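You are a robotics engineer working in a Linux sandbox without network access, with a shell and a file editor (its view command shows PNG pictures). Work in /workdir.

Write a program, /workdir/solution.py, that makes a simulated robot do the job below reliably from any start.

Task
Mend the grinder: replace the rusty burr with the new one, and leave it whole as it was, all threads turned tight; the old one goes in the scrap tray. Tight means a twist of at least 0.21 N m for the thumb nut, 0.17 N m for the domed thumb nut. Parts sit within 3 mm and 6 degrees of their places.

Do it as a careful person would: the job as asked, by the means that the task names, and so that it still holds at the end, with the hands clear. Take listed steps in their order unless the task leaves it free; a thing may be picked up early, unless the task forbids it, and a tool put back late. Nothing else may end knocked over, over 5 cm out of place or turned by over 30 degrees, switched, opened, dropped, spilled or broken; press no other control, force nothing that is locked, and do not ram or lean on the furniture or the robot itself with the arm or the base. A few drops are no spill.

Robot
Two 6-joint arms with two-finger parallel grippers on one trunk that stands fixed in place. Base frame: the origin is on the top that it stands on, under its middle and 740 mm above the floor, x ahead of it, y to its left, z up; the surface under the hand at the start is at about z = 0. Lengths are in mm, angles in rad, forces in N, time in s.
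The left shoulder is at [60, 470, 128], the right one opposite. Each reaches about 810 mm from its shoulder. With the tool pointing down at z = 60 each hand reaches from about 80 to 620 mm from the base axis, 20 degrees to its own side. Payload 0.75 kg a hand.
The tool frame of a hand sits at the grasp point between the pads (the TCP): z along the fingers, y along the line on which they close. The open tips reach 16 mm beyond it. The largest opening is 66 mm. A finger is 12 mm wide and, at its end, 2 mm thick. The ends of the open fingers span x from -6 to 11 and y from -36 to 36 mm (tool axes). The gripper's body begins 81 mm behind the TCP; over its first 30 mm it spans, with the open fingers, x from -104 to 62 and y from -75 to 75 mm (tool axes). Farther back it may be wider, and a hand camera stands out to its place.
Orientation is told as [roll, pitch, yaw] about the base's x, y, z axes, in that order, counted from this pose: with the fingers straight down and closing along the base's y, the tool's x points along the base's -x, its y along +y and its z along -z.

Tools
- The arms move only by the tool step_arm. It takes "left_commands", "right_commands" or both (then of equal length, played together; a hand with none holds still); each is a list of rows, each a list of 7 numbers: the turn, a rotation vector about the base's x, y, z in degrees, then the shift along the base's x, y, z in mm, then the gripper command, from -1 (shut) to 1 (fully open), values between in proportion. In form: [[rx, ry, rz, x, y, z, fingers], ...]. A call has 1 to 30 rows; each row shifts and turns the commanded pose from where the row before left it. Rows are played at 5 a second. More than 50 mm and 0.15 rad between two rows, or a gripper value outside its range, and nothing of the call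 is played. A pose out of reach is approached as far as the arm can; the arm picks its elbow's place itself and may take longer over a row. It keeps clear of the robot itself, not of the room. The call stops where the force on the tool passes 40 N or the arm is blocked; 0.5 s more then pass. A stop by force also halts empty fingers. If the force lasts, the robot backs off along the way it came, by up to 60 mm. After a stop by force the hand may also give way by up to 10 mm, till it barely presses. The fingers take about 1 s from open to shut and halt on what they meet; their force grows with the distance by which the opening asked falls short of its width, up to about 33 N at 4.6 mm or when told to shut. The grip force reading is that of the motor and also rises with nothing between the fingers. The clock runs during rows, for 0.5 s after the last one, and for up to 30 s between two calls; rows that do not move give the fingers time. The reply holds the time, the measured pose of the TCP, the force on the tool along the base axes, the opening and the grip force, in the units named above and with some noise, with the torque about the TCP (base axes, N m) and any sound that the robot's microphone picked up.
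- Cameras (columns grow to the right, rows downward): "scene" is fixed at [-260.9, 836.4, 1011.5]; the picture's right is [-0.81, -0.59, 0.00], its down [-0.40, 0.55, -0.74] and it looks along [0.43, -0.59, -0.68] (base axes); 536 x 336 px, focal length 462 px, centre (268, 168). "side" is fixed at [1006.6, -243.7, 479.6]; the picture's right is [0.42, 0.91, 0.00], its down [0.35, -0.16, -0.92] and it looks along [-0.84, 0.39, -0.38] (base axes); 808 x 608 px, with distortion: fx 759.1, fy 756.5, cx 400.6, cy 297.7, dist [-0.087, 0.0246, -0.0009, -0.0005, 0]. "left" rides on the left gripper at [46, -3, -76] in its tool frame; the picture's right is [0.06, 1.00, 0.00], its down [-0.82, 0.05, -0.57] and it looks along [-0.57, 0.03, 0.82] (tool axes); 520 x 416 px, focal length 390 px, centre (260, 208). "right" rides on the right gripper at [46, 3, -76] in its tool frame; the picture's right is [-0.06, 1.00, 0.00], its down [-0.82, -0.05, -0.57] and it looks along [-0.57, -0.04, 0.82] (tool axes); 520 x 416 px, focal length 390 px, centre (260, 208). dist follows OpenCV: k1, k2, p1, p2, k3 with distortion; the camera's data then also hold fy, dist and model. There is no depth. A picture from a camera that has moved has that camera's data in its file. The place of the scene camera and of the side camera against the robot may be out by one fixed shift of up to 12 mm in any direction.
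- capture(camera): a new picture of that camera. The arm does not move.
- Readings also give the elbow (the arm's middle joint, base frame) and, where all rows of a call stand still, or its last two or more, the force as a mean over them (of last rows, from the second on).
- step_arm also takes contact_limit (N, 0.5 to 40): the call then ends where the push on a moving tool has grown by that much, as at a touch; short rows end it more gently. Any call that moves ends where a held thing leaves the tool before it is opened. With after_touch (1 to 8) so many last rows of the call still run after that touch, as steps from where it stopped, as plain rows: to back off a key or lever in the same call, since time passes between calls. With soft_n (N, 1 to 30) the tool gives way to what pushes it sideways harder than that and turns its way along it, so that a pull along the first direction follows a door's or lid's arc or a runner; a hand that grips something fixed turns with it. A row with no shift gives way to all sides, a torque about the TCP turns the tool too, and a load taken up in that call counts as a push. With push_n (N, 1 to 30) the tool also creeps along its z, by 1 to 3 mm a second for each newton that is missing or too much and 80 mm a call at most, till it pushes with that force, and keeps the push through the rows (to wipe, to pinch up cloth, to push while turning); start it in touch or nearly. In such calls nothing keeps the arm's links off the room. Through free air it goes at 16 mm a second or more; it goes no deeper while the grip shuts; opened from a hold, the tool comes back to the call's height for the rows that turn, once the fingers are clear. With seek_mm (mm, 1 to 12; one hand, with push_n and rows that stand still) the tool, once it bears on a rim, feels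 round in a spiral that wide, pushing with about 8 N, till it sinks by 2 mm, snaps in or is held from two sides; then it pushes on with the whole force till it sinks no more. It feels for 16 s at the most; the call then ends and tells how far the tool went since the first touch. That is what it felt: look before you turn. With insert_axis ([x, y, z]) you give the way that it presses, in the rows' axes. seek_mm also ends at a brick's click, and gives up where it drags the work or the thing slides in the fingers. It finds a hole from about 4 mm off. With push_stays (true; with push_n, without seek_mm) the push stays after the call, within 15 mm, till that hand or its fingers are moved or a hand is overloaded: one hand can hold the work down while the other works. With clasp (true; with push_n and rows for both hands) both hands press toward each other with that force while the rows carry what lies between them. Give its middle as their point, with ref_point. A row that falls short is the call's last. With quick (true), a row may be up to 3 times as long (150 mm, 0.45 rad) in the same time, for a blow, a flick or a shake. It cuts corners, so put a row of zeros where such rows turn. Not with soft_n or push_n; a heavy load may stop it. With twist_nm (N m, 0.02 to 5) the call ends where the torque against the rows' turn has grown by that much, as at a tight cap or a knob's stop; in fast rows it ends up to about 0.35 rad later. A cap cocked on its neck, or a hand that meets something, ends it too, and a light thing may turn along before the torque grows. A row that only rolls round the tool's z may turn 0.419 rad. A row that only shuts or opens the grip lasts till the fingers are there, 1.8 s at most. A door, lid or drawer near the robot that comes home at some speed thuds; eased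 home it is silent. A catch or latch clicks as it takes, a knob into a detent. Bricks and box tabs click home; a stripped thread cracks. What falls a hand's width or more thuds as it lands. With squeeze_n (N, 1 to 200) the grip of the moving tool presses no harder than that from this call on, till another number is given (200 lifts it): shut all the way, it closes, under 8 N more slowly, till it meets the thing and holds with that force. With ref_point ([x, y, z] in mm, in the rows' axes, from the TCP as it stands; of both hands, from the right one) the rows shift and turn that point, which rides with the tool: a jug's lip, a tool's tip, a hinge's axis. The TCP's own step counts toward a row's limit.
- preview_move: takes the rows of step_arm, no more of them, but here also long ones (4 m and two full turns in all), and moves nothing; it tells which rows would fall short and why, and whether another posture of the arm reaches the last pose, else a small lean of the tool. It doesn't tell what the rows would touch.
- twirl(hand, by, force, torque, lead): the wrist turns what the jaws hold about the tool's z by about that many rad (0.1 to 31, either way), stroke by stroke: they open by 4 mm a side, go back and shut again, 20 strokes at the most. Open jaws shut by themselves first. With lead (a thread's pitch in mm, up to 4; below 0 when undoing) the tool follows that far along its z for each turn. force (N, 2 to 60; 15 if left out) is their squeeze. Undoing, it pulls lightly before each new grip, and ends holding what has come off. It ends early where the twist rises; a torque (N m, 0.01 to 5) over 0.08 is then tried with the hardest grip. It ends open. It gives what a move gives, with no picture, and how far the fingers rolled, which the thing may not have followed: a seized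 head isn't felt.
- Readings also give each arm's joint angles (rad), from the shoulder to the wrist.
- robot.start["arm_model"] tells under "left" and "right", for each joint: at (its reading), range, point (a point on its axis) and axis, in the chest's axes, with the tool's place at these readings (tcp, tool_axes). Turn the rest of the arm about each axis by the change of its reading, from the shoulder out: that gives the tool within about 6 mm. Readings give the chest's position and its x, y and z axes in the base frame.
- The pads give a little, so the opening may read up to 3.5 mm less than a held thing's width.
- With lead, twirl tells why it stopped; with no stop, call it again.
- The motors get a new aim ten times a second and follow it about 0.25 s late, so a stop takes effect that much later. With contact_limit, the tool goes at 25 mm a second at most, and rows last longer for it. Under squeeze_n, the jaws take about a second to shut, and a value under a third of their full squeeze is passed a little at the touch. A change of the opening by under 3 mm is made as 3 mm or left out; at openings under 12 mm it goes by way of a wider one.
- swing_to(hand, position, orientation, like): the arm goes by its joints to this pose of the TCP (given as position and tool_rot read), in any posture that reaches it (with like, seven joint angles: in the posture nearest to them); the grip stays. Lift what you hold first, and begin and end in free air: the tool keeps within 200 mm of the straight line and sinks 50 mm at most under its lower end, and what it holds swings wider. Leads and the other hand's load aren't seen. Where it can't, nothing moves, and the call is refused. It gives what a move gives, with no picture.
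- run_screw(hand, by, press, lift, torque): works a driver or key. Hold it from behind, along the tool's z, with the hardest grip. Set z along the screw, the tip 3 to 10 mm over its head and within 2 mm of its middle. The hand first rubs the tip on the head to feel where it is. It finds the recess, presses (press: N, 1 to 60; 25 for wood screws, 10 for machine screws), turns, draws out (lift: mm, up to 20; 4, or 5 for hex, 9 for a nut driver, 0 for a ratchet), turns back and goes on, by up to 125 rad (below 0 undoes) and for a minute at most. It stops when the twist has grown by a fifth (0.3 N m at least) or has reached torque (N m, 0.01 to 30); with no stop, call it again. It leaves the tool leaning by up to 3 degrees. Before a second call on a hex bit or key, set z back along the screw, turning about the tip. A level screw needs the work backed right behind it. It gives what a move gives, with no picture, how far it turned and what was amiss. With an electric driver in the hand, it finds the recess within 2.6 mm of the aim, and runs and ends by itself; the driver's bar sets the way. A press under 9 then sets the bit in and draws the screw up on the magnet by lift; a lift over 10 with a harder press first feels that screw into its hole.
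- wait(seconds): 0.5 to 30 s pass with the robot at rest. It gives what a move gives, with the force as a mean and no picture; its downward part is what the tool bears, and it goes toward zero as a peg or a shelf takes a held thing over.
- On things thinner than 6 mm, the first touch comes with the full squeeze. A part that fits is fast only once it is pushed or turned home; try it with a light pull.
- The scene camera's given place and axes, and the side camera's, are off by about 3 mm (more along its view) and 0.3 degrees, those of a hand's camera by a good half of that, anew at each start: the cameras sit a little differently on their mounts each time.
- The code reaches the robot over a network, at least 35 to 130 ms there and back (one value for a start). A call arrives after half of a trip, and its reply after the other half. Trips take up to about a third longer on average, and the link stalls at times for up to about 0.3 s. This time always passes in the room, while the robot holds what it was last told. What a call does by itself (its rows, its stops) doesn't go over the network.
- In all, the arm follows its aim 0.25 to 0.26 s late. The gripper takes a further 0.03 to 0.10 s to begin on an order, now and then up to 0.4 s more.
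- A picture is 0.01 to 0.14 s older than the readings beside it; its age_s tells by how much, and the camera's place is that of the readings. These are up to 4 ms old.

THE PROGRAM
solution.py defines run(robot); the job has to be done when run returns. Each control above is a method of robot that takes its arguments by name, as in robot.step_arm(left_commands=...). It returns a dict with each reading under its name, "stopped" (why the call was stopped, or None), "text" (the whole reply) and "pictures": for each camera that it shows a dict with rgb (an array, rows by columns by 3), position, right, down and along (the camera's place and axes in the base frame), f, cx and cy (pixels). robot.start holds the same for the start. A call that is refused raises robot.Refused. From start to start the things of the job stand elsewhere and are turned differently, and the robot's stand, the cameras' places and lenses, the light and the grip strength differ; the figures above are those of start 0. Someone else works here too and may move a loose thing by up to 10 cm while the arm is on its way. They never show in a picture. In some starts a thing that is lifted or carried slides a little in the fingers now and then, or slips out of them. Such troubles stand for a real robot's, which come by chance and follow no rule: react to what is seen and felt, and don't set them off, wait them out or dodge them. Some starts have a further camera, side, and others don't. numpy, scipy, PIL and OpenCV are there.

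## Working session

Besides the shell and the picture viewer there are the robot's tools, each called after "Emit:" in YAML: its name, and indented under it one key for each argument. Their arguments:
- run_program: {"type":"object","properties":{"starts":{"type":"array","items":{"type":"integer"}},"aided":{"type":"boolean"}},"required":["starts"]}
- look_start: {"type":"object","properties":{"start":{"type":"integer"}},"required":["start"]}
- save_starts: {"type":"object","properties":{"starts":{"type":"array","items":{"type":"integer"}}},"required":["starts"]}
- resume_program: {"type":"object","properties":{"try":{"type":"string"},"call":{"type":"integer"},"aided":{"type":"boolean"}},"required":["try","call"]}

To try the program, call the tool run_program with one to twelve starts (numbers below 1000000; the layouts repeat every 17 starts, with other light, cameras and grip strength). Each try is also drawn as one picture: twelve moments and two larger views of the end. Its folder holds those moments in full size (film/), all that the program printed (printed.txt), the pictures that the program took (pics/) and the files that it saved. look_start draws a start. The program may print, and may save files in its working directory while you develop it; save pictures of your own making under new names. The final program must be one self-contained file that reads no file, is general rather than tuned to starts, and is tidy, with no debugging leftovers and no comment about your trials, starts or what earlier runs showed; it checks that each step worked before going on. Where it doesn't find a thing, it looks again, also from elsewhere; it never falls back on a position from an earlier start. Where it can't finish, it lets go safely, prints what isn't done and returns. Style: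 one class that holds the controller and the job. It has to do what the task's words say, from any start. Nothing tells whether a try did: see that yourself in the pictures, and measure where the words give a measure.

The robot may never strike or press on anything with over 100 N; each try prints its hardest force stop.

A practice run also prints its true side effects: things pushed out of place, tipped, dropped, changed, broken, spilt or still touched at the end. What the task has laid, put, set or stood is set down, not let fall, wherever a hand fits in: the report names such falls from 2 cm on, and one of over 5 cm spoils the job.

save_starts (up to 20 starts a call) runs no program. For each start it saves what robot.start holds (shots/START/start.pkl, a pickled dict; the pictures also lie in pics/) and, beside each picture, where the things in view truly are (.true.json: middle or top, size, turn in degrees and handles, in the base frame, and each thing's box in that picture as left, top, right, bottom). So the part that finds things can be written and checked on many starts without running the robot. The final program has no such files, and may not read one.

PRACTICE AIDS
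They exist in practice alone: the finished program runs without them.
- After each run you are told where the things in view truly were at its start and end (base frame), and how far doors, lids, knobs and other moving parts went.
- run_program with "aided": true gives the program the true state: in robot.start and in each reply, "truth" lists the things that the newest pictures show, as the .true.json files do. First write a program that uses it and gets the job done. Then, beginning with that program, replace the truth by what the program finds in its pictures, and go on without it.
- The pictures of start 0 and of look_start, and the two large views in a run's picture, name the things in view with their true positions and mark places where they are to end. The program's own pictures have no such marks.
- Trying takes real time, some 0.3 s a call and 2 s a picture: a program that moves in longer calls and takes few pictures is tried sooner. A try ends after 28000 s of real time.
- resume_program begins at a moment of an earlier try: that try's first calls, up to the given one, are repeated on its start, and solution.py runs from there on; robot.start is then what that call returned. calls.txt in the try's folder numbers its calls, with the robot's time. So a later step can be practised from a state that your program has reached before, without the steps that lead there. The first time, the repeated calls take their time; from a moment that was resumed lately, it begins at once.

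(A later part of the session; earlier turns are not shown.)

```bash
cd /workdir && cat p7_find.py p8_plan.py
```

```text
    # ------------------------------------------------------------------------ finding things

    def inside_board(self, places):
        """How far these places lie within the board's edge."""
        if not self.things["board"].known:
            return np.zeros(np.shape(places)[:-1])
        return (BOARD_HALF - np.abs(carry(inverse(self.where("board")), places)[..., :2])).min(-1)

    def ground(self, places, beyond=0.0):
        return np.where(self.inside_board(places) > -3, BOARD_TOP, beyond)

    def seat(self, name):
        return self.where("body") @ PARTS[name].seat

    def above_seat(self, name):
        return self.where(name)[2, 3] - self.seat(name)[2, 3]

    def pin_height(self, name):
        return PARTS[name].pin_top - PARTS[name].seat[2, 3]

    def on_pin(self, name):
        """Whether a part is on the shaft or on its stud, at whatever height."""
        pose = self.where(name)
        return (apart(pose[:3, 3], self.seat(name)[:3, 3]) < 0.22 * PARTS[name].shape.width and tilt_of(pose) < 0.35
                and -4 < self.above_seat(name) < self.pin_height(name) + 2)

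    def view_of(self, spot, distance, side=0.0):
        """Look at a spot with the nearer hand from about this far, turned so much to one side."""
        hand, cloud = self.nearer_hand(spot), self.obstacles()
        for more, turned in product((0, 40, 80, 130), (side, side / 2, 0, 0.8, -0.8)):
            back = frame(TOOL_DOWN, (46 - 0.36 * (distance + more), 0, 0.93 * (distance + more) - 76))
            pose = self.within_reach(hand, upright(*spot, self.azimuth(hand, spot) + turned) @ back, spot)
            if self.strain(hand, pose) < np.inf and self.can_pass(hand, pose, cloud):
                self.travel(hand, pose, None if self.held(hand) else FULL_OPENING)
                return self.look(hand)
        return None

    def tumbles(self, name):
        """Whether a thing may have fallen, and so lie any way up and at any height."""
        return name in PARTS and self.things["body"].known

    def hiding_places(self, name):
        """Spots on the board, the table and the grinder, close enough together to miss nothing."""
        spots = np.array(list(product(np.arange(140, 501, 60), np.arange(-420, 541, 60), [0.0])))
        spots[:, 2] = self.ground(spots)
        if self.tumbles(name):
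            tops = [(x, y, 0) for x, y in product((-60, 0, 60), (-30, 30))] + [(0, 0, 20), (0, 0, 40), (0, 0, 62)]
            return np.vstack([carry(self.where("body"), tops + [(x, 0, 24) for x in STUDS]), spots])
        if name in ("body", "hopper"):
            spots[:, 2] = LID_TOP + (PARTS[name].seat[2, 3] if name in PARTS else 0)
        return spots

    def guesses(self, name, spots, fine=False):
        """Poses to try: each way that a thing can lie, at each of the spots."""
        shape, poses = self.things[name].shape, []
        if name == "body":
            return [upright(*spot, yaw_of(self.where(name)) + angle) for spot in spots for angle in np.radians(np.arange(-16, 17, 4))]
        rests = shape.rests if self.tumbles(name) else shape.rests[:1]
        if fine and self.tumbles(name) and not shape.period:
            rests = tipped(0, 15, 30, 50, 70, 90, 110, 135, 160, 180)[:6 if shape is SHAPES["nut"] else None]
        for rest in rests:
            lying = frame(place=-carry(rest, shape.middle) * (1, 1, 0) - (carry(rest, shape.cloud)[:, 2].min() - 0.3) * UP) @ rest
            if shape.period:
                yaws = np.arange(0, shape.period, np.radians(5 if fine else 10))
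            else:
                yaws = [0] if abs(rest[2, 2]) > 0.99 else np.arange(0, 2 * np.pi, np.radians(22.5 if fine else 36))
            poses += [upright(*spot, yaw) @ lying for spot in spots for yaw in yaws]
        return poses

    def can_lie(self, name, pose):
        """Whether there is room for a thing at this pose, and something under it."""
        shape = self.things[name].shape
        points, middle = carry(pose, shape.cloud), carry(pose, shape.middle)
        for other in self.known():
            if (distance_to(self.things[other].shape.solids, carry(inverse(self.where(other)), points)) < -1).mean() > 0.2:
                return False
        if self.tumbles(name) and points[:, 2].min() > 45:
            return (np.abs(carry(inverse(self.where("body")), middle)[:2]) < (92, 64)).all()
        return 100 < middle[0] < 530

    def search(self, name, around, within=np.inf, sides=(0, 1.1, -1.1)):
        """Look for a thing, nearest to a place first and then from other sides; returns whether it is found."""
        self.forget(name)
        for side in sides:
            spots, refuted = self.hiding_places(name), []
            spots = spots[np.argsort(apart(spots, around))][np.sort(apart(spots, around)) < within]
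            while len(spots):
                view, covered, found = self.view_of(spots[0], 320, side), np.zeros(len(spots), bool), []
                if view:
                    eye = self.where(view.hand + " camera")[:3, 3]
                    covered = self.in_sight(view, spots + 12 * UP, 24) & (np.linalg.norm(spots - eye, axis=1) < 470)
                    found = self.match(view, name, self.guesses(name, spots[covered]), 44)[:60]
                    found = self.match(view, name, [guess.pose for guess in found], 6)
                covered[0] = True
                spots = spots[~covered]
                for guess in found:
                    middle = carry(guess.pose, self.things[name].shape.middle)
                    if guess.score > LIKELY and self.can_lie(name, guess.pose) and all(apart(middle, at) > 30 for at in refuted):
                        if self.examine(name, guess.pose):
                            return True
                        refuted.append(middle)
        return False

    def examine(self, name, pose):
        """Look at a guess closely from three sides; if it holds, the thing is known from then on."""
        shape, tumbles = self.things[name].shape, self.tumbles(name)
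        middle, distance = carry(pose, shape.middle), 175 + shape.size
        view = self.view_of(middle, distance)
        foot = np.append(middle[:2], carry(pose, shape.cloud)[:, 2].min() - 0.3 if name in PARTS else pose[2, 3])
        found = self.match(view, name, self.guesses(name, [foot], fine=True), 44) if view else []
        found = [guess for guess in self.match(view, name, [guess.pose for guess in found[:30]], 6) if self.can_lie(name, guess.pose)]
        if not found or found[0].score < LIKELY:
            return False
        self.enter(name, None, found[0].pose, spread(4, 5, 9, 6) if tumbles else spread(4, 0, 0, 4))
        for member in self.family(name):
            self.things[member].known = True
        self.fit(view, self.family(name), widest=6)
        views = [view] + [self.view_of(self.middle(name), distance, side) for side in (0.9, -0.9)]
        hits = np.concatenate([view.hits.get(name, ()) for view in views if view])
        if hits.sum() < 0.55 * (len(hits) + 15):
            self.forget(name)
            return False
        if tumbles:
            self.bed_down(name)
        return True

    def bed_down(self, name):
        """A part that seems to stand on the board or the table, or to be on its pin, is taken to."""
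        pose = self.where(name)
        if self.on_pin(name):
            self.hand_over(name, "body", spread(1, 1.5, 3, 2))
        elif tilt_of(pose) < 0.17 and abs(pose[2, 3] - self.ground(pose[:3, 3])) < 5:
            self.enter(name, None, upright(*pose[:2, 3], self.ground(pose[:3, 3]), yaw_of(pose)), spread(1.5, 0.3, 0.7, 2))

    def locate(self, name, around=None):
        """See to it that the place of a thing is known."""
        if not self.things[name].known and not self.search(name, self.middle(name) if around is None else around):
            raise Setback(f"can't find the {name}")

    def find_grinder(self):
        """Find the hopper, and from it the whole grinder; the crank tells which way round it stands."""
        self.locate("hopper", (330, 0))
        body = self.where("hopper") @ inverse(PARTS["hopper"].seat)
        view = self.view_of(self.middle("hopper"), 260)
        self.enter("body", None, body, spread(1.5, 0, 0, 2))
        for name in ("rusty burr", *ABOVE_THE_BURR):
            self.enter(name, "body", PARTS[name].seat, spread(0.2, 0.1, 0, 0.2))
        views, ways = [view, self.view_of(self.middle("hopper"), 260, 0.8)], []
        for way in (frame(), upright(0, 0, 0, np.pi)):
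            guesses = self.match(views[-1], "crank", [self.where("body") @ way @ PARTS["crank"].seat], 4)
            ways.append(guesses[0].score if guesses else 0)
        if ways[1] > ways[0]:
            self.enter("body", None, self.where("body") @ upright(0, 0, 0, np.pi), spread(1.5, 0, 0, 2))
        view = self.view_of(self.middle("hopper"), 240, -0.8)
        if min(support(view, "body"), support(view, "crank")) < 0.4:
            for name in self.family("body"):
                self.forget(name)
            raise Setback("the grinder isn't clear to see")

    def find_board(self):
        """Find the board by the rim at one of its ends."""
        poses = [upright(x, y, BOARD_TOP, yaw) for x, y, yaw in
                 product((280, 330, 380), range(-150, 201, 50), np.radians(np.arange(-96, -83, 1.5)))]
        for y, side in product((400, -340), (0.7, -0.3)):
            view = self.view_of(np.array([330.0, y, BOARD_TOP]), 380, side * np.sign(y))
            found = self.match(view, "board", [guess.pose for guess in self.match(view, "board", poses, 36)[:20]], 8)
            if found:
                self.enter("board", None, found[0].pose, spread(6, 0, 0, 1.5))
                self.fit(view, ["board"])
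                if support(view, "board") > 0.6 and self.covariance[self.things["board"].slot].diagonal(self.things["board"].slot.start)[:2].max() < 30:
                    return
                self.forget("board")
        raise Setback("can't find the board")

    # ------------------------------------------------------------------------ keeping clear

    def obstacles(self, *but):
        """Points all over the known things that no hand holds."""
        names = [name for name in self.known() if name not in but and self.things[name].on not in HANDS]
        return np.vstack([MAST] + [carry(self.where(name), self.things[name].shape.cloud) for name in names])

    def headroom(self, points, beyond=0.0):
        """How far the points stay above the ground, and in front of the leaflet that leans behind the board."""
        behind = self.where("board")[0, 3] + BOARD_HALF[1] + 10 if self.things["board"].known else 480
        return min((points[:, 2] - self.ground(points, beyond)).min(), (behind + 0.4 * points[:, 2] - points[:, 0]).min())

    def has_room(self, tool, cloud, least, most, margin, above=0.5, beyond=0.0):
        """Whether the hand, at openings from least to most, keeps a margin from the points and stays above the ground."""
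        tips = [(x, side * (most / 2 + 2), FINGER_TIP) for x, side in product((-1.9, 8.2), (-1, 1))]
        return (self.headroom(carry(tool, np.vstack([tips, PALM_POINTS])), beyond) > above
                and distance_to_hand(carry(inverse(tool), cloud), least, most).min() > margin)

    def can_pass(self, hand, tool, cloud):
        """Whether the hand and its load may travel through this pose; unknown ground is given a wide berth."""
        name = self.held(hand)
        if name:
            pose, shape = tool @ self.things[name].pose, self.things[name].shape
            if self.headroom(carry(pose, shape.cloud)) < 16 or distance_to(shape.solids, carry(inverse(pose), cloud)).min() < 13:
                return False
        beyond = 110 if abs(tool[1, 3]) > 300 else BOARD_TOP
        return (self.has_room(tool, cloud, 0, self.things[name].shape.width if name else FULL_OPENING, 13, 16, beyond)
                and (self.things["body"].known or tool[2, 3] > 225))

    def fly(self, hand, goal, opening=None):
        """Go to a true pose over whatever is in the way; a load is carried no higher than it has to be."""
        start, cloud = self.where(hand), self.obstacles()
        way = np.array([start] + self.path(hand, start, goal, 28))
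        if self.held(hand):
            way[1:-1, 2, 3] = way[:, 2, 3].min()
        heights = np.array([pose[2, 3] + next((up for up in range(0, 300, 10) if self.can_pass(
            hand, self.within_reach(hand, raised(pose, up)), cloud)), 300) for pose in way])
        lifted = np.pad(np.where(heights > way[:, 2, 3], heights, 0), 1)
        heights = np.max([heights, lifted[:-2], lifted[2:]], 0)
        heights = np.minimum(np.maximum.accumulate(heights), np.maximum.accumulate(heights[::-1])[::-1])
        way = [self.within_reach(hand, pose) for pose in raised(way, heights - way[:, 2, 3])]
        self.move(hand, *way, goal, opening=opening)

    def go_home(self, hand):
        if not self.arms[hand].idle:
            self.fly(hand, frame(TOOL_DOWN, self.arms[hand].shoulder * (1, 0.92, 0) + (220, 0, 290)))
            self.arms[hand].idle = True

    def travel(self, hand, goal, opening=None):
        """Go to a true pose, with the other hand out of the way."""
        self.go_home(HANDS[hand == "left"])
        self.fly(hand, goal, opening)

    # ------------------------------------------------------------------------ choosing grips and places

    def rise(self, name):
        """How far a part has to go straight up to be free."""
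        return self.pin_height(name) + 5 - self.above_seat(name) if self.on_pin(name) else 20

    def grips(self, name):
        """Tool poses, in a part's own frame, at which the pads can close on it."""
        part, pose = PARTS[name], self.where(name)
        spins = np.arange(4) * np.pi / 2 if name == "crank" else np.arange(24) * np.pi / 12 + bearing(pose[2])
        spins = np.array([upright(0, 0, 0, spin) for spin in spins if abs(pose[2, :3] @ heading(spin + np.pi / 2)) < 0.26])
        hold = frame(TOOL_DOWN) @ frame(place=(0 if part.tight else -3, 0, -PAD))
        leans = np.array([raised(pitched(-lean), part.shape.pad + 4.6 * abs(np.sin(lean)) * np.cos(lean)) @ hold
                          for lean in np.radians(np.arange(-180, 180, 5))])
        return (spins.reshape(-1, 1, 4, 4) @ leans).reshape(-1, 4, 4)

    def corridor(self, hand, tools, rise):
        """The strain of taking these tool poses and going straight up from them."""
        return np.maximum(self.strain(hand, tools), self.strain(hand, raised(tools, rise)))

    def can_grip(self, name, pose, grip, rise, cloud, margin):
        """Whether the hand has room to open round a part at this pose, and to go up from it."""
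        shape = PARTS[name].shape
        return (distance_to_hand(carry(inverse(grip), shape.cloud), shape.opening, shape.opening).min() > 0.5
                and all(self.has_room(raised(pose @ grip, up), cloud, shape.width, shape.opening, margin) for up in (0, rise / 3, rise)))

    def its_seat(self, name):
        """A target: poses for the part with a price for each, and what else a placing there has to meet."""
        part = PARTS[name]
        places = [self.seat(name) @ upright(0, 0, 0, yaw) for yaw in np.arange(0, 6.2, part.shape.period or np.pi / 12)]
        return Record(places=np.array(places), price=np.zeros(len(places)), rise=self.pin_height(name) + (2 if part.tight else 5),
                      tilt=0, lean=0.1 if part.tight else 0.46, margin=0.5, spacing=None, on="body")

    def the_tray(self):
        places = [self.where("tray") @ upright(0, 0, TRAY_FLOOR, yaw) for yaw in np.arange(24) * np.pi / 12]
        return Record(places=np.array(places), price=np.zeros(24), rise=30, tilt=0, lean=0.6, margin=2, spacing=None, on="tray")

    def aside(self, name, tilt=0, toward=None):
        """Free places on the board: near the grinder, or handy for the arm that is to go on toward a place."""
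        spots = carry(self.where("board"), list(product(range(-350, 351, 20), range(-110, 111, 20), [0])))
        taken = cKDTree(np.vstack([self.obstacles(name), *self.keep_off])[:, :2])
        from_grinder = apart(spots, self.where("body")[:3, 3])
        free = (taken.query(spots[:, :2])[0] > PARTS[name].shape.width / 2 + 30) & (from_grinder > 135)
        spots, price = spots[free], from_grinder[free] / 80
        if toward is not None:
            price += (np.maximum(apart(spots, self.arms[self.nearer_hand(toward)].shoulder) - 530, 0) / 20) ** 2
        places = np.array([upright(*spot) for spot in spots])[:, None] @ [upright(0, 0, 0, yaw) for yaw in np.arange(12) * np.pi / 6]
        return Record(places=places.reshape(-1, 4, 4), price=np.repeat(price, 12), rise=30, tilt=tilt, lean=np.pi,
                      margin=10, spacing=26, on=None)

    def placement(self, hand, name, grip, target, cloud, limit=np.inf):
        """The easiest pose at the target for a part in this grip, with its cost, if one costs less than the limit."""
        shape, poses, lean = PARTS[name].shape, target.places, np.pi - tilt_of(grip)
        if lean > target.lean:
            return None
        if target.tilt:
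            spin = yaw_of(grip)
            lying = pitched(np.copysign(target.tilt, grip[:3, 2] @ heading(spin))) @ upright(0, 0, 0, -spin)
            poses = poses @ raised(lying, -carry(lying, shape.cloud)[:, 2].min())
        costs = self.corridor(hand, poses @ grip, target.rise) + target.price
        for i in np.argsort(costs)[:300]:
            if costs[i] >= limit:
                break
            if target.spacing and (self.inside_board(carry(poses[i], shape.cloud)).min() < 16 or distance_to(
                    shape.solids, carry(inverse(poses[i]), np.vstack([cloud, *self.keep_off]))).min() < target.spacing):
                continue
            if self.can_grip(name, poses[i], grip, target.rise, cloud, target.margin):
                return Record(pose=poses[i], cost=costs[i])
        return None

    def plan(self, name, target):
        """The hand and the grip that bring a part from where it lies to a target most easily, if any do."""
        pose, grips, rise, cloud = self.where(name), self.grips(name), self.rise(name), self.obstacles(name)
        options = [(cost, hand, grip) for hand in HANDS for cost, grip in zip(self.corridor(hand, pose @ grips, rise), grips)]
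        best, plan, placings = np.inf, None, 0
        for cost, hand, grip in sorted(options, key=lambda option: option[0]):
            if cost + target.price.min() >= best or placings > (8 if target.spacing else 200):
                break
            if self.can_grip(name, pose, grip, rise, cloud, 0.5):
                cost += 0 if self.on_pin(name) or self.can_grip(name, pose, grip, rise, cloud, 5) else 3
                found = self.placement(hand, name, grip, target, cloud, best - cost)
                if found:
                    best, plan = cost + found.cost, (hand, grip)
                placings += plan is not None
        return plan
```

```bash
cd /workdir && cat p9_job.py
```

```text
    # ------------------------------------------------------------------------ picking up and setting down

    def gripping(self, hand, name):
        return self.arms[hand].opening == 0 and abs(self.width(hand) - PARTS[name].shape.width) < 3.5

    def watch(self, hand, name):
        """Look, and make sure that a thing is still there: in the fingers, or where it was."""
        view = self.look(hand, name)
        if self.things[name].on == hand:
            if not self.gripping(hand, name):
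                raise Setback(f"the {name} has left the fingers")
        elif missing(view, name):
            lost = "body" if self.things[name].on == "body" and missing(view, "body") else name
            self.forget(lost)
            raise Setback(f"the {lost} isn't where it was")
        return view

    def approach(self, hand, name, tool, rise):
        """Bring the open fingers down round a part; tool() gives the pose, from where the part is seen by then."""
        planned, top = self.middle(name), max(rise + 12, 45)
        self.arms[hand].wide = PARTS[name].shape.opening
        self.travel(hand, self.within_reach(hand, raised(tool(), top)), self.arms[hand].wide)
        for up in [up for up in (65, 32, 14) if up < top - 8] + [0]:
            self.watch(hand, name)
            if apart(self.middle(name), planned) > 12:
                raise Setback(f"the {name} has been moved")
            self.settle(hand, self.within_reach(hand, raised(tool(), up)), 0.6 + up / 25, 1.2 + up / 8)
        self.watch(hand, name)
        self.settle(hand, tool(), 1.0, 1.5)
        self.ease(hand)

    def take(self, hand, name, grip):
        self.approach(hand, name, lambda: self.where(name) @ grip, self.rise(name))
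        self.shut(hand, FULL_SQUEEZE)
        if not self.gripping(hand, name):
            self.forget(name)
            raise Setback(f"the fingers have missed the {name}")
        self.hand_over(name, hand, slip(1) + spread(0.6, 0, 1, 0.5))
        self.lift(hand, name)

    def lift(self, hand, name):
        """Raise a held part straight up, along its pin if it is on one, till it is free."""
        start, on_pin = self.where(hand), self.on_pin(name)
        top = start[2, 3] + self.rise(name)
        for count in range(1, 25):
            here = self.where(hand)[:3, 3]
            if here[2] > top - 2:
                self.watch(hand, name)
                return
            sideways = self.seat(name)[:3, 3] - self.where(name)[:3, 3] if on_pin else start[:3, 3] - here
            up = min(5 if count < 3 and on_pin else 12, top + 1 - here[2])
            self.glide(hand, frame(start[:3, :3], here + (*sideways[:2], up)), 4)
            if self.upward_force(hand) < -24:
                break
            if on_pin and count % 3 == 0:
                self.watch(hand, name)
        self.settle(hand, start, 1.5, 2)
        self.let_go(hand, name, "body" if on_pin else None)
        raise Setback(f"the {name} sticks")

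    def sink(self, hand, tool, until, step=2.0):
        """Go down from tool(above) to tool(until) in small steps; returns False if something bears the load sooner."""
        drag = self.arms[hand].drag
        for _ in range(40):
            above = self.where(hand)[2, 3] - tool(0)[2, 3]
            if above < until + 0.8:
                return True
            self.glide(hand, tool(above - min(step, max(above - until, 1.5))), step / 2)
            if self.upward_force(hand) > np.median(drag) + 7:
                break
            drag.append(self.upward_force(hand))
        return False

    def let_go(self, hand, name, on):
        """Open the fingers round a part that something else bears now, and go up clear of it."""
        self.hand_over(name, on, spread(1.5, 1.5, 3, 2))
        self.bed_down(name)
        self.ease(hand, up=1.0)
        self.play(hand, opening=PARTS[name].shape.opening, rest=1)
        start = self.where(hand)
        for up in (14, max(self.rise(name) + 12, 45)):
            self.glide(hand, self.within_reach(hand, raised(start, up)), 4 + up / 8)
            self.watch(hand, name)

    def set_down(self, hand, name, target):
        """Carry a held part to a target, which target() describes, and stand it there."""
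        for _ in range(ATTEMPTS):
            there = target()
            found = self.placement(hand, name, inverse(self.things[name].pose), there, self.obstacles(name))
            if not found:
                raise Setback(f"there is no place for the {name}")

            def tool(above):
                return raised(found.pose, above) @ inverse(self.things[name].pose)

            self.travel(hand, self.within_reach(hand, tool(60 if there.on else 26)))
            if not there.on:
                break
            before = self.where(there.on)[:3, 3]
            if missing(self.look(hand, there.on), there.on):
                self.forget(there.on)
                self.locate(there.on)
            elif apart(self.where(there.on)[:3, 3], before) < 5:
                break
        self.watch(hand, name)
        self.settle(hand, tool(8), 2, 2)
        self.sink(hand, tool, -8)
        self.let_go(hand, name, there.on)

    def bring(self, name, target):
        """Pick a part up so that it can go to the target, righting it or passing it on first if need be."""
        for _ in range(ATTEMPTS):
            self.locate(name)
            plan = self.plan(name, target())
            if plan:
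                self.take(plan[0], name, plan[1])
                return plan[0]
            for tilt in np.radians([0, 15, 30, 95, 110]):
                halfway = partial(self.aside, name, tilt, target().places[0, :3, 3])
                plan = self.plan(name, halfway()) if tilt < max(tilt_of(self.where(name)) - 0.7, 0.1) else None
                if plan:
                    break
            else:
                break
            self.take(plan[0], name, plan[1])
            try:
                self.set_down(plan[0], name, halfway)
            except Setback:
                if not tilt:
                    raise
                self.recover()
            if tilt:
                self.forget(name)
        raise Setback(f"no grip brings the {name} to its place")

    def insert(self, hand, name):
        """Lower a held part over its pin until it rests, feeling round where it catches on a ledge."""
        part, top = PARTS[name], self.pin_height(name)
        found = self.placement(hand, name, inverse(self.things[name].pose), self.its_seat(name), self.obstacles(name))
        if not found:
            raise Setback(f"the {name} sits badly in the fingers")
        yaw, ledges = yaw_of(inverse(self.seat(name)) @ found.pose), [top, *(part.ledges - part.seat[2, 3]), 0]
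        feelers, offset = iter(FEELERS), np.zeros(3)

        def tool(above):
            return self.seat(name) @ upright(*offset[:2], above, yaw + offset[2]) @ inverse(self.things[name].pose)

        self.travel(hand, self.within_reach(hand, tool(top + 14)))
        planned, above = self.seat(name)[:3, 3], top + 4.5
        if missing(self.watch(hand, name), "body") or apart(self.seat(name)[:3, 3], planned) > 12:
            self.forget("body")
            raise Setback("the grinder has been moved")
        while above > -2:
            ledge = max(ledge for ledge in ledges if ledge < max(above, 1) - 0.5)
            near = above - ledge < 7
            for _ in range(3 if near else 0):
                self.settle(hand, tool(above), 0.35, 1.2)
                self.watch(hand, name)
                if apart(self.where(hand)[:3, 3], tool(above)[:3, 3]) < 0.45:
                    break
            passed = self.sink(hand, tool, ledge - 3.5) if near else self.sink(hand, tool, max(above - 24, ledge + 4), 5)
            self.watch(hand, name)
            above = self.above_seat(name)
            if not passed:
                if above < (top + 1.5 if part.tight else 1.8):
                    return
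                offset, above = next(feelers, None), above + 3.5
                if offset is None:
                    raise Setback(f"the {name} won't go down")

    # ------------------------------------------------------------------------ threads

    def on_axis(self, hand, name, twist):
        """The tool pose for turning a nut, at this twist of the wrist."""
        seat = self.seat(name)[:3, 3]
        pads = seat + (PARTS[name].shape.pad + np.clip(self.above_seat(name), 1, 7)) * UP
        return self.within_reach(hand, upright(*pads, self.azimuth(hand, seat) + twist) @ frame(TOOL_DOWN, PAD * UP))

    def stroke_range(self, hand, name):
        """The least and the greatest twist of the widest stroke that has room round a nut."""
        shape, cloud, runs = PARTS[name].shape, self.obstacles(name), [[]]
        for twist in np.linspace(-WIDEST_TWIST, WIDEST_TWIST, 64):
            if self.has_room(self.on_axis(hand, name, twist), cloud, shape.width, shape.opening, 2.5):
                runs[-1].append(twist)
            else:
                runs.append([])
        run = max(runs, key=lambda run: len(run) - 2 * abs(np.mean(run or [0])))
        if len(run) < 6:
            raise Setback(f"there is no room to turn the {name}")
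        return run[0], run[-1]

    def twist(self, hand, name):
        return wrap(yaw_of(self.where(hand)) - self.azimuth(hand, self.seat(name)[:3, 3]))

    def ready_stroke(self, hand, name, twist, look):
        """Open the fingers, roll back to this twist, and return to the nut's axis if the hand has strayed."""
        self.roll(hand, twist - self.twist(hand, name), PARTS[name].shape.opening)
        if look:
            self.watch(hand, name)
        miss = gap(self.where(hand), self.on_axis(hand, name, twist))
        if np.hypot(*miss[:2]) > 1.2 or abs(miss[2]) > 2 or np.hypot(*miss[3:5]) > 0.03:
            self.settle(hand, self.on_axis(hand, name, twist), 0.7, 1.2)
            self.ease(hand)

    def stroke(self, hand, name, by, **options):
        """Turn the gripped nut, which climbs or sinks with that; returns whether a rise in twist ended it."""
        if not self.gripping(hand, name):
            self.forget(name)
            raise Setback(f"the fingers have missed the {name}")
        before = self.twist(hand, name)
        stopped = self.roll(hand, by, **options)
        lead = (self.twist(hand, name) - before) / (2 * np.pi) * THREAD_PITCH
        above = self.above_seat(name)
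        self.things[name].pose = raised(self.things[name].pose, np.clip(above + lead, 0, THREAD_TURNS * THREAD_PITCH) - above)
        self.doubt(name, spread(z=0.1 + abs(lead) / 2))
        return stopped

    def unscrew(self, name):
        """Turn a nut off its thread and lift it; returns the hand that holds it."""
        hand = self.nearer_hand(self.seat(name)[:3, 3])
        low, high = self.stroke_range(hand, name)
        self.approach(hand, name, partial(self.on_axis, hand, name, low), 25)
        angle = max(THREAD_TURNS + 0.15 - self.above_seat(name) / THREAD_PITCH, 0.6) * 2 * np.pi
        strokes = int(angle / (high - low)) + 1
        for count in range(strokes):
            if count:
                self.ready_stroke(hand, name, low, look=count % max(strokes // 4, 1) == 0)
            self.shut(hand, FULL_SQUEEZE if count < 2 else 18)
            self.stroke(hand, name, angle / strokes)
        # So light a grip slides off a nut that is still on its thread, and doesn't lift the grinder.
        self.shut(hand, 7)
        grip = inverse(self.where(hand)) @ self.where(name)
        self.glide(hand, self.within_reach(hand, raised(self.where(hand), 18)), 3)
        if abs(self.width(hand) - PARTS[name].shape.width) > 2.5:
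            raise Setback(f"the {name} is still on its thread")
        self.shut(hand, FULL_SQUEEZE)
        self.enter(name, hand, grip, slip(1.5) + spread(0.6, 1, 1, 0.5))
        self.watch(hand, name)
        return hand

    def screw_on(self, hand, name):
        """Run a nut that is on its pin down its thread, and tighten it."""
        low, high = self.stroke_range(hand, name)
        if self.held(hand):
            self.roll(hand, -np.clip(self.twist(hand, name) - low, 0, 1.5) if low < self.twist(hand, name) < high else 0, step=0.2)
            self.enter(name, "body", raised(PARTS[name].seat, THREAD_TURNS * THREAD_PITCH), spread(0.4, 1, 1, 0.2))
            self.ease(hand, up=1.0)
            self.play(hand, opening=PARTS[name].shape.opening, rest=1)
            if not low < self.twist(hand, name) < high:
                self.glide(hand, self.within_reach(hand, raised(self.where(hand), 30)))
        if not low - 0.1 < self.twist(hand, name) < high + 0.1 or gap(self.where(hand), self.on_axis(hand, name, low))[2] < -12:
            self.approach(hand, name, partial(self.on_axis, hand, name, high), 25)
        each_turn = int(2 * np.pi / (high - low)) + 1
        for count in range(int(10 * 2 * np.pi / (high - low))):
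            self.ready_stroke(hand, name, high, look=count % each_turn == 0 or each_turn < 3)
            self.shut(hand, RUNNING_TWIST / PARTS[name].shape.grip_lever)
            above = self.above_seat(name)
            if above > (THREAD_TURNS - 1.2) * THREAD_PITCH:
                self.glide(hand, raised(self.where(hand), -0.7))
            stopped = self.stroke(hand, name, low - high, step=0.4 if above > 1.8 else 0.2, twist_nm=0.1)
            if (stopped or self.above_seat(name) < 0.1) and self.tighten(hand, name, high):
                return
        raise Setback(f"the {name} doesn't come tight")

    def mean_twist(self, hand):
        """The torque against screwing down, as a mean over a few readings at rest."""
        torques = []
        for _ in range(3):
            torques.append(self.reply[hand + "_wrist_torque"][2])
            self.play(hand, rest=1)
        return np.mean(torques)

    def tighten(self, hand, name, high):
        """Draw a nut up with the hardest grip till the twist is enough; returns False if it still runs freely."""
        need = PARTS[name].tight + TWIST_MARGIN
        for attempt in range(4):
            self.ready_stroke(hand, name, high - 0.1 * attempt, look=True)
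            self.shut(hand, FULL_SQUEEZE)
            if not self.stroke(hand, name, -0.55, step=0.02, twist_nm=0.12):
                return False
            if self.above_seat(name) > 2.5:
                raise Setback(f"the {name} has jammed on its thread")
            for _ in range(20):
                self.roll(hand, -0.01)
                if self.reply[hand + "_wrist_torque"][2] > need and self.mean_twist(hand) > need:
                    self.tightened.add(name)
                    self.roll(hand, 0.015)
                    return True
        raise Setback(f"the fingers slip on the {name} before it is tight")

    # ------------------------------------------------------------------------ the job

    def survey(self):
        if not self.things["body"].known:
            self.find_grinder()
        if not self.things["board"].known:
            self.find_board()
        left, right = carry(self.where("board"), [(-230, -60, 0), (230, 0, 0)])
        self.locate("new burr", left)
        self.keep_off = [carry(self.where("new burr"), SHAPES["peg"].cloud)]
        if not self.things["peg"].known:
            self.search("peg", left, within=90, sides=[0])
        self.locate("tray", right)

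    def take_off(self, name):
        """Take a part off the grinder and stand it on the board."""
        self.locate("body")
        self.locate(name)
        aside = partial(self.aside, name)
        if PARTS[name].tight and self.on_pin(name):
            self.set_down(self.unscrew(name), name, aside)
        elif self.middle(name)[2] > LID_TOP:
            self.set_down(self.bring(name, aside), name, aside)

    def in_tray(self, name):
        return (np.abs(carry(inverse(self.where("tray")), self.middle(name))) < (45, 35, 25)).all()

    def scrap(self, name):
        for thing in ("body", "tray", name):
            self.locate(thing)
        if not self.in_tray(name):
            self.set_down(self.bring(name, self.the_tray), name, self.the_tray)
        if not self.in_tray(name):
            raise Setback(f"the {name} isn't in the tray")

    def misfit(self, name):
        """Whether a part is off its seat by nearly as much as it may be."""
        miss, period = gap(self.seat(name), self.where(name)), PARTS[name].shape.period
        askew = abs(wrap(yaw_of(self.where(name)) - yaw_of(self.seat(name)), period)) if period else 0
        loose = 7 if name == "crank" and "domed nut" not in self.tightened else 0
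        return np.linalg.norm(miss[:3]) > 2.2 or max(tilt_of(self.where(name)) - np.radians(loose), askew) > np.radians(5)

    def put_on(self, name):
        """Put a part back on its seat, and tighten it if it is a nut."""
        self.locate("body")
        self.locate(name)
        hand = self.nearer_hand(self.seat(name)[:3, 3])
        if not self.on_pin(name) or (self.misfit(name) and not PARTS[name].tight):
            hand = self.bring(name, partial(self.its_seat, name))
            self.insert(hand, name)
            if not PARTS[name].tight:
                self.let_go(hand, name, "body")
        if PARTS[name].tight and name not in self.tightened:
            self.screw_on(hand, name)
            self.back_off(hand)
            self.watch(hand, name)
        if self.misfit(name):
            raise Setback(f"the {name} isn't on its seat")
        if name != "crank":
            self.enter(name, "body", inverse(self.where("body")) @ self.seat(name) @ upright(
                0, 0, 0, yaw_of(inverse(self.seat(name)) @ self.where(name))), spread(0.4, 0.2, 0.3, 0.5))

    def check(self):
        """Look the mended grinder and the tray over once more."""
        self.doubt("crank", spread(0.5, 0.5, 4, 2))
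        for side in (0.8, -0.8):
            self.view_of(self.middle("hopper"), 220, side)
        for name in ABOVE_THE_BURR:
            if self.misfit(name):
                print(f"The {name} seems to sit askew.")
        view = self.view_of(self.middle("tray"), 220)
        for name in ("tray", "rusty burr"):
            if missing(view, name):
                self.forget(name)
        self.scrap("rusty burr")

    def back_off(self, hand):
        """Open the fingers and raise them above everything."""
        start = self.where(hand)
        self.ease(hand)
        self.play(hand, opening=self.arms[hand].wide, rest=1)
        if start[2, 3] < 205:
            self.glide(hand, self.within_reach(hand, raised(start, 15)), 4)
            self.move(hand, self.within_reach(hand, raised(start, max(205 - start[2, 3], 30))), pace=20)

    def recover(self):
        """Get the hands empty and clear after a setback; what they still hold is stood on the board."""
        for hand in HANDS:
            name = self.held(hand)
            for action in (self.put_away, self.lower_away, self.back_off) if name or not self.arms[hand].idle else ():
                try:
                    action(hand)
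                except (Setback, self.robot.Refused):
                    continue

    def put_away(self, hand):
        name = self.held(hand)
        if name and self.gripping(hand, name):
            self.lift(hand, name)
            self.set_down(hand, name, partial(self.aside, name))

    def lower_away(self, hand):
        """Give up what a hand is said to hold; if it is still in the fingers, it is first lowered till it rests."""
        name, start = self.held(hand), self.where(hand)
        if name:
            gripping = self.gripping(hand, name)
            self.forget(name)
            if gripping:
                self.sink(hand, lambda above: raised(start, above - start[2, 3]), 0, 6)

    def attempt(self, text, step, *args):
        """Do one step of the job, trying again after a setback; returns whether it worked."""
        for _ in range(ATTEMPTS):
            try:
                step(*args)
                return True
            except (Setback, self.robot.Refused) as setback:
                print(f"Setback ({text}): {setback}")
                self.recover()
        return False

    def steps(self):
        return ([("find the things", self.survey)]
                + [(f"take off the {name}", self.take_off, name) for name in reversed(ABOVE_THE_BURR)]
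                + [("put the rusty burr in the tray", self.scrap, "rusty burr")]
                + [(f"put on the {name}", self.put_on, name) for name in ("new burr", *ABOVE_THE_BURR)]
                + [("check the work", self.check)])

    def run(self):
        for hand in HANDS:
            self.find_fingers(hand)
        steps = self.steps()
        while steps and self.attempt(*steps[0]):
            steps.pop(0)
        for hand in HANDS:
            self.attempt(f"withdraw the {hand} hand", self.go_home, hand)
        print("Not done: " + "; ".join(step[0] for step in steps) if steps else "The grinder is mended.")


def run(robot):
    GrinderRepair(robot).run()
```

```bash
cd /workdir && ls dev old runs && cat dev/dbg.py dev/off.py dev/raw.py m.sh solution.py
```

```text
dev:
P.json
__pycache__
ba0.py
ba1.py
ba2.py
ba3.py
dbg.py
fr.py
fr2.py
fr3.py
fr4.py
kin.py
mounts.pkl
off.py
raw.py
shapefit.py
sweep.pkl
vis.py

old:
core.py
dbg.py
p1_geom.py
p2_shapes.py
p3_models.py
p4_pics.py
p5_arm.py
p6_see.py
solution.py

runs:
002_start5
003_start5
004_start1
004_start13
004_start9
005_start13
006_start5
007_start13
007_start2
007_start5
007_start7
008_start0
008_start1
008_start13
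008_start2
008_start5
008_start7
009_start11
009_start13
009_start2
009_start5
009_start7
import sys,pickle,os,time
sys.path.insert(0,'/workdir')
from core import *
import core
np.set_printoptions(precision=2,suppress=True,linewidth=200)
def overlay(job,view,names=None,s=1.5,gamma=0.65):
    im=cv2.resize((255*(view.rgb[:,:,::-1]/255.)**gamma).astype(np.uint8),None,fx=s,fy=s,interpolation=cv2.INTER_CUBIC)
    names=names or job.visible()
    if not names: return im
    seen=job.edges_in(view,names)
    if len(seen.points):
        off,st=crossings(view,seen,4); hit=(st*np.exp(-off**2/2)).sum(1)>0.25
        for p,k in zip(seen.pixels,hit): cv2.circle(im,tuple(int(round(a*16)) for a in (p+.5)*s-.5),13,(0,255,0) if k else (0,0,255),-1,cv2.LINE_AA,4)
    return im
def snapshot(job):
    return dict(reply={k:v for k,v in job.reply.items() if k not in('pictures',)},things={n:(t.on,t.pose.copy(),t.known) for n,t in job.things.items()},cov=job.covariance.copy())
class Dev(GrinderRepair):
    def __init__(s,robot):
        s.n=0; s.shots=[]; s.verbose=True
        os.makedirs('o',exist_ok=True)
        super().__init__(robot)
    def as_view(s,hand,picture):
        v=super().as_view(hand,picture); s.n+=1; v.n=s.n; v.rec=dict(n=s.n,hand=hand,picture=picture,before=snapshot(s)); s.shots.append(v.rec); return v
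    def note(s,v,tag=''):
        v.rec['after']=snapshot(s); v.rec['tag']=tag
        im=overlay(s,v); cv2.putText(im,'%d %s %s'%(v.n,v.hand,tag),(5,18),0,0.6,(0,255,255),1); cv2.imwrite('o/%03d.jpg'%v.n,im,[1,92])
        e=gap(frame(),s.things[v.hand].pose)
        print('  #%d t=%.0f %s %s tcp'%(v.n,s.reply['clock'],v.hand[0],tag),s.where(v.hand)[:3,3].round(1),'err',e[:3].round(1),np.degrees(e[3:]).round(1),' '.join('%s:%d/%.2f'%(k,a.count,a.share) for k,a in getattr(v,'support',{}).items() if a.count))
    def look(s,hand,*a,**k):
        v=super().look(hand,*a,**k); s.note(v); return v
    def settle(s,hand,goal,*a,**k):
        s.steps=0; r=super().settle(hand,goal,*a,**k); m=gap(s.where(hand),goal)
        if s.verbose: print('     settle',r or '',s.steps,m[:3].round(1),np.degrees(m[3:]).round(1))
        return r
    def play(s,hand,*a,**k):
        s.steps=getattr(s,'steps',0)+1
        r=super().play(hand,*a,**k)
        extra=[l for l in s.reply['text'].split('\n') if l and not l.startswith(('left','right','chest','clock','stopped'))]
        if extra: print('     TEXT',extra)
        if r: print('     STOP',r[:90],s.reply[hand+'_force'],s.where(hand)[:3,3])
        return r
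    def save(s): pickle.dump(({k:v for k,v in s.robot.start.items()},s.shots),open('shots.pkl','wb'))
    def from_truth(s):
        tr={t['name']:t for t in s.robot.start['truth']}
        g=tr['spice grinder body']; b=tr['grey work board']
        s.enter('body',SHAPES['body'],None,upright(*g['centre'][:2],LID_TOP,np.radians(g['yaw'])),spread(.3,0,0,.3))
        s.enter('board',SHAPES['board'],None,upright(*b['centre'][:2],BOARD_TOP,np.radians(b['yaw'])),spread(1,0,0,.5))
        for n,(sh,seat) in PARTS.items():
            if n!='new burr': s.enter(n,SHAPES[sh],'body',frame(place=seat),spread(.2,.1,0,.2))
        return tr
def down(x,y,z,yaw): return frame(turn(yaw*UP)@TOOL_DOWN,(x,y,z))
import sys,glob; sys.path.insert(0,'/workdir/dev')
from dbg import *
_c={}
def load(run):
    if run not in _c:
        d=sorted(glob.glob('/workdir/runs/%s*'%run))[-1]; st,shots=pickle.load(open(d+'/shots.pkl','rb')); _c[run]=(st,{r['n']:r for r in shots})
    return _c[run]
def restore(run,n,when='after'):
    st,S=load(run); r=S[n]; snap=r.get(when,r['before'])
    j=GrinderRepair(Record(start=st)); j.reply=snap['reply']
    for name,(on,pose,known) in snap['things'].items():
        if name not in j.things: j.enter(name,SHAPES.get(PARTS[name][0] if name in PARTS else name),None,frame())
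    for name,(on,pose,known) in snap['things'].items():
        t=j.things[name]; t.on,t.pose,t.known=on,pose.copy(),known
    j.covariance=snap['cov'].copy()
    return j,j.as_view(r['hand'],r['picture'])
def ray(j,v,uv,name):
    cam=inverse(j.where(name))@j.where(v.hand+' camera')
    return cam[:3,3],cam[:3,:3]@np.r_[(np.array(uv,float)-v.centre)/v.f,1]
def on_plane(j,v,uv,name,z):
    e,d=ray(j,v,uv,name); return e+d*(z-e[2])/d[2]
def zoom(j,v,names,centre,half,s,dots=True):
    c=project(v,j.where(v.hand+' camera'),centre); x0,y0=np.clip(np.round(c-half).astype(int),0,v.size-2*np.array(half)*np.ones(2,int))
    hx,hy=np.array(half)*np.ones(2,int)
    im=cv2.resize((255*(v.rgb[y0:y0+2*hy,x0:x0+2*hx,::-1]/255.)**.65).astype(np.uint8),None,fx=s,fy=s,interpolation=cv2.INTER_CUBIC)
    if names:
        seen=j.edges_in(v,names,spacing=3.5)
        for p in seen.pixels: cv2.circle(im,tuple(int(round(a*16)) for a in (p-(x0,y0)+.5)*s-.5),14,(0,255,0),-1,cv2.LINE_AA,4)
    cv2.putText(im,'%d,%d'%(x0,y0),(4,16),0,.5,(0,255,255),1)
    return im
def sheet(ims,c):
    H=max(i.shape[0] for i in ims); W=max(i.shape[1] for i in ims)
    ims=[np.pad(i,((0,H-i.shape[0]),(0,W-i.shape[1]),(0,0))) for i in ims]
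    while len(ims)%c: ims.append(ims[0]*0)
    cv2.imwrite('/workdir/v/a.png',np.vstack([np.hstack(ims[r:r+c]) for r in range(0,len(ims),c)]))
import sys,pickle,glob,cv2,numpy as np
# raw.py run cols scale n[:x0,y0,x1,y1] ...
d=sorted(glob.glob('/workdir/runs/%s*'%sys.argv[1]))[-1]; c=int(sys.argv[2]); s=float(sys.argv[3])
st,shots=pickle.load(open(d+'/shots.pkl','rb')); S={r['n']:r for r in shots}
ims=[]
for a in sys.argv[4:]:
    n,*b=a.split(':'); im=S[int(n)]['picture']['rgb'][:,:,::-1]
    im=(255*(im/255.)**0.7).astype(np.uint8)
    if b: x0,y0,x1,y1=map(int,b[0].split(',')); im=im[y0:y1,x0:x1]
    im=cv2.resize(im,None,fx=s,fy=s,interpolation=cv2.INTER_CUBIC); cv2.putText(im,n,(4,18),0,.6,(0,255,255),1); ims.append(im)
H=max(i.shape[0] for i in ims); W=max(i.shape[1] for i in ims)
ims=[np.pad(i,((0,H-i.shape[0]),(0,W-i.shape[1]),(0,0))) for i in ims]
while len(ims)%c: ims.append(ims[0]*0)
cv2.imwrite('/workdir/v/a.png',np.vstack([np.hstack(ims[r:r+c]) for r in range(0,len(ims),c)]))
#!/bin/bash
# m.sh run cols scale n n n
cd /workdir; python3 - "$@" <<'P'
import sys,glob,cv2,numpy as np
d=sorted(glob.glob('runs/%s*'%sys.argv[1]))[-1]; c=int(sys.argv[2]); s=float(sys.argv[3])
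ims=[cv2.resize(cv2.imread('%s/o/%03d.jpg'%(d,int(n))),None,fx=s,fy=s,interpolation=cv2.INTER_AREA) for n in sys.argv[4:]]
while len(ims)%c: ims.append(ims[0]*0)
cv2.imwrite('v/a.png',np.vstack([np.hstack(ims[r:r+c]) for r in range(0,len(ims),c)]))
P
import sys; sys.path.insert(0,'/workdir/dev')
from dbg import *
import time
def run(robot):
    j=Dev(robot); t0=time.time()
    try: go(j,robot)
    except AssertionError as e: print('FAILED',e)
    finally: j.save(); print('wall',time.time()-t0)
def brief(j,h):
    r=j.reply
    return 't=%.0f %s F %s Tz %.2f w %.1f'%(r['clock'],j.where(h)[:3,3].round(1),np.round(r[h+'_force'],0),r[h+'_wrist_torque'][2],r[h+'_grip_width'])
def truth(j,h,n):
    T=[t for t in j.robot.capture(camera=h).get('truth',[]) if t['name']==n]
    T.sort(key=lambda t:np.linalg.norm(t['centre'][:2]-j.where(h)[:2,3]))
    return [(t['centre'],t['yaw'],t['tilt']) for t in T[:1]]
def unscrew(j,h,name,tn,c,z,y0,span,wide,n,crack):
    j.move(h,down(*c[:2],z+45,y0+span/2),opening=wide); j.look(h)
    j.move(h,down(*c[:2],z+22,y0)); j.settle(h,down(*c[:2],z+22,y0),1,3); j.look(h)
    j.settle(h,down(*c[:2],z,y0)); j.ease(h); print(' eased',brief(j,h))
    if crack:
        j.roll(h,span,wide)
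        for k in range(2):
            j.roll(h,-0.1,0,squeeze_n=200); print(' crack',brief(j,h))
            for i in range(5): j.roll(h,-0.07); print(' crack',brief(j,h))
            j.roll(h,-1); print(' crack',brief(j,h),truth(j,h,tn)); j.roll(h,1.45,wide)
        j.roll(h,-span,wide)
    for i in range(n):
        j.roll(h,span,0,squeeze_n=200 if i==0 else 15); print(' turned',i,brief(j,h))
        if i==n-1: break
        j.roll(h,-span,wide)
        j.things[name].pose[2,3]+=span/6.28; z+=span/6.28
        m=gap(j.where(h),down(*c[:2],z,y0))
        if abs(m[2])>2.5 or np.hypot(*m[:2])>1.3: j.settle(h,down(*c[:2],z+.5,y0),.6,1.5); j.ease(h)
    print(truth(j,h,tn))
    j.play(h,[],rest=1,squeeze_n=7); j.hand_over(name,h,spread(.5,2,1,1))
    r=j.glide(h,shifted(j.where(h),22*UP),3); print(' lifted',brief(j,h))
    assert not r and j.width(h)>20,'not free'
    j.play(h,[],rest=1,squeeze_n=18); j.look(h); print(truth(j,h,tn))
def park(j,h,name,tn,xy,yaw,wide,top):
    p=j.where(h); z=12+p[2,3]-j.where(name)[2,3]
    assert not j.move(h,down(*p[:2,3],top,yaw_of(p)),down(*xy,top,yaw),down(*xy,z+25,yaw),pace=35); j.look(h); print(truth(j,h,tn),'z',z)
    j.glide(h,down(*xy,z+7,yaw))
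    for k in range(8):
        z0=j.height(h); j.glide(h,down(*xy,z0-3,yaw)); print('   down',brief(j,h))
        if j.reply[h+'_force'][2]>12 and z0-j.height(h)<1.5: break
    j.hand_over(name,None,spread(1,1,0,2)); j.things[name].pose=upright(*j.where(name)[:2,3],12,yaw_of(j.where(name)))
    j.ease(h); j.play(h,[],opening=wide,rest=1); print('   open',brief(j,h)); j.look(h); j.glide(h,down(*xy,z+45,yaw),10); j.look(h); print(tn,truth(j,h,tn))
    for dy,zz,dx in ((1.3,z+38,0),(-1.3,z+80,20)):
        j.move(h,down(xy[0]+dx,xy[1],zz,yaw+dy),opening=66); j.look(h)
    j.move(h,down(*xy,225,yaw))
def grab(j,h,name,tn,c,z,yaw,wide,up):
    j.move(h,down(*c[:2],225,yaw+.5),opening=66); j.look(h)
    j.move(h,down(*c[:2],200,yaw),opening=wide); j.settle(h,down(*c[:2],200,yaw),1,4); j.look(h)
    if z<170: j.settle(h,down(*c[:2],z+25,yaw),.8,3); j.look(h)
    j.settle(h,down(*c[:2],z,yaw)); j.ease(h); j.look(h); print(tn,truth(j,h,tn))
    j.play(h,[],opening=0,rest=1,squeeze_n=15); print(' shut',brief(j,h)); j.hand_over(name,h,spread(.5,1,1,1))
    z0=z; k=0; P=j.where(h)
    while j.height(h)<z0+up:
        r=j.glide(h,frame(P[:3,:3],(*P[:2,3],j.height(h)+(4 if k<3 else 12))),4); print('   up',brief(j,h)); k+=1
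        assert not r and k<20
        if k%3==0:
            v=j.look(h); print(truth(j,h,tn)); assert v.support['body'].count<10 or v.support['body'].share>0.4,'stuck'
def go(j,robot):
    tr=j.from_truth(); which={340:5,370:13,354:7,343:2,347:6,263:11}[int(tr['spice grinder body']['centre'][0])]
    for h in HANDS: j.find_fingers(h)
    j.move('right',down(300,-330,300,0))
    h='left'; B=j.where('body'); c=B[:3,3]; az=j.azimuth(h,c); by=yaw_of(B); b=j.where('board')[:3,3]
    if which==13:
        j.move(h,down(500,400,200,0)); print(j.robot.preview_move(left_commands=[[0,0,0,4,0,0,1]]*30)['text'][:600]); print(j.arms[h].aim[:3,3])
        print(j.move(h,down(650,400,200,0),down(500,400,200,0))); print(j.reply['text'][:200],j.reply.keys())
        return
    j.move(h,down(*(c[:2]-30*heading(az)[:2]),260,az)); j.look(h,50)
    j.move(h,down(*c[:2],230,az+0.8)); j.look(h)
    j.move(h,down(*c[:2],230,az-0.8)); j.look(h)
    Y=b[1]+355; X=b[0]
    S={5:[(X-85,Y),(X+70,Y),(X-30,Y),(X+10,Y-60),(X+20,Y-115)],7:[(X-85,Y),(X+70,Y),(X-30,Y),(X-85,Y-70),(X+40,Y-80)],11:[(X-60,Y),(X+70,Y),(X,Y),(X+80,Y-70),(X+40,Y-140)],2:[(X-85,Y),(X+90,Y),(X-30,Y),(X-100,Y-70),(X+60,Y-75)]}[which]
    unscrew(j,h,'domed nut','domed thumb nut',c,185.5,az-2.75,5.5,34,7,which==11)
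    park(j,h,'domed nut','domed thumb nut',S[0],-0.4,40,230)
    grab(j,h,'crank','grinder crank',c,173,by+np.pi/2,40,25)
    park(j,h,'crank','grinder crank',S[1],0,40,230)
    for n,xy in (('first nut',S[2]),('second nut',S[3])):
        p=j.where(n)[:3,3]; j.move(h,down(*p[:2],205,by)); j.look(h)
        unscrew(j,h,n,'thumb nut',p,138,by-np.pi/4,np.pi/2,37,25,which==11 and n=='first nut')
        park(j,h,n,'thumb nut',xy,-.4,40,205)
    grab(j,h,'hopper','grinder hopper',c,153,az,66,70)
    park(j,h,'hopper','grinder hopper',S[4],az-by,66,228)
    grab(j,h,'ring','grinding ring',c,115,az,66,90)
    park(j,h,'ring','grinding ring',(X+70,c[1]+125) if which==11 else (X-100,c[1]-40),-1.57,66,215)
    grab(j,h,'rusty burr','rusty burr',c,117,az,50,90)
    j.move(h,down(*(c[:2]-50*heading(az)[:2]),215,az)); j.look(h)
    j.move(h,down(*c[:2],215,az+1)); j.look(h)
    park(j,h,'rusty burr','rusty burr',(X+70,c[1]+50) if which==11 else (X-100,c[1]-105),-1.57,50,215)
    for dx,dy,z,yw in ((0,0,225,az),(0,0,200,az+1),(0,0,195,az-1),(-50,30,190,az),(-30,60,170,by),(0,0,195,az+2.2)):
        j.move(h,down(c[0]+dx,c[1]+dy,220,yw),down(c[0]+dx,c[1]+dy,z,yw)); j.look(h)
```

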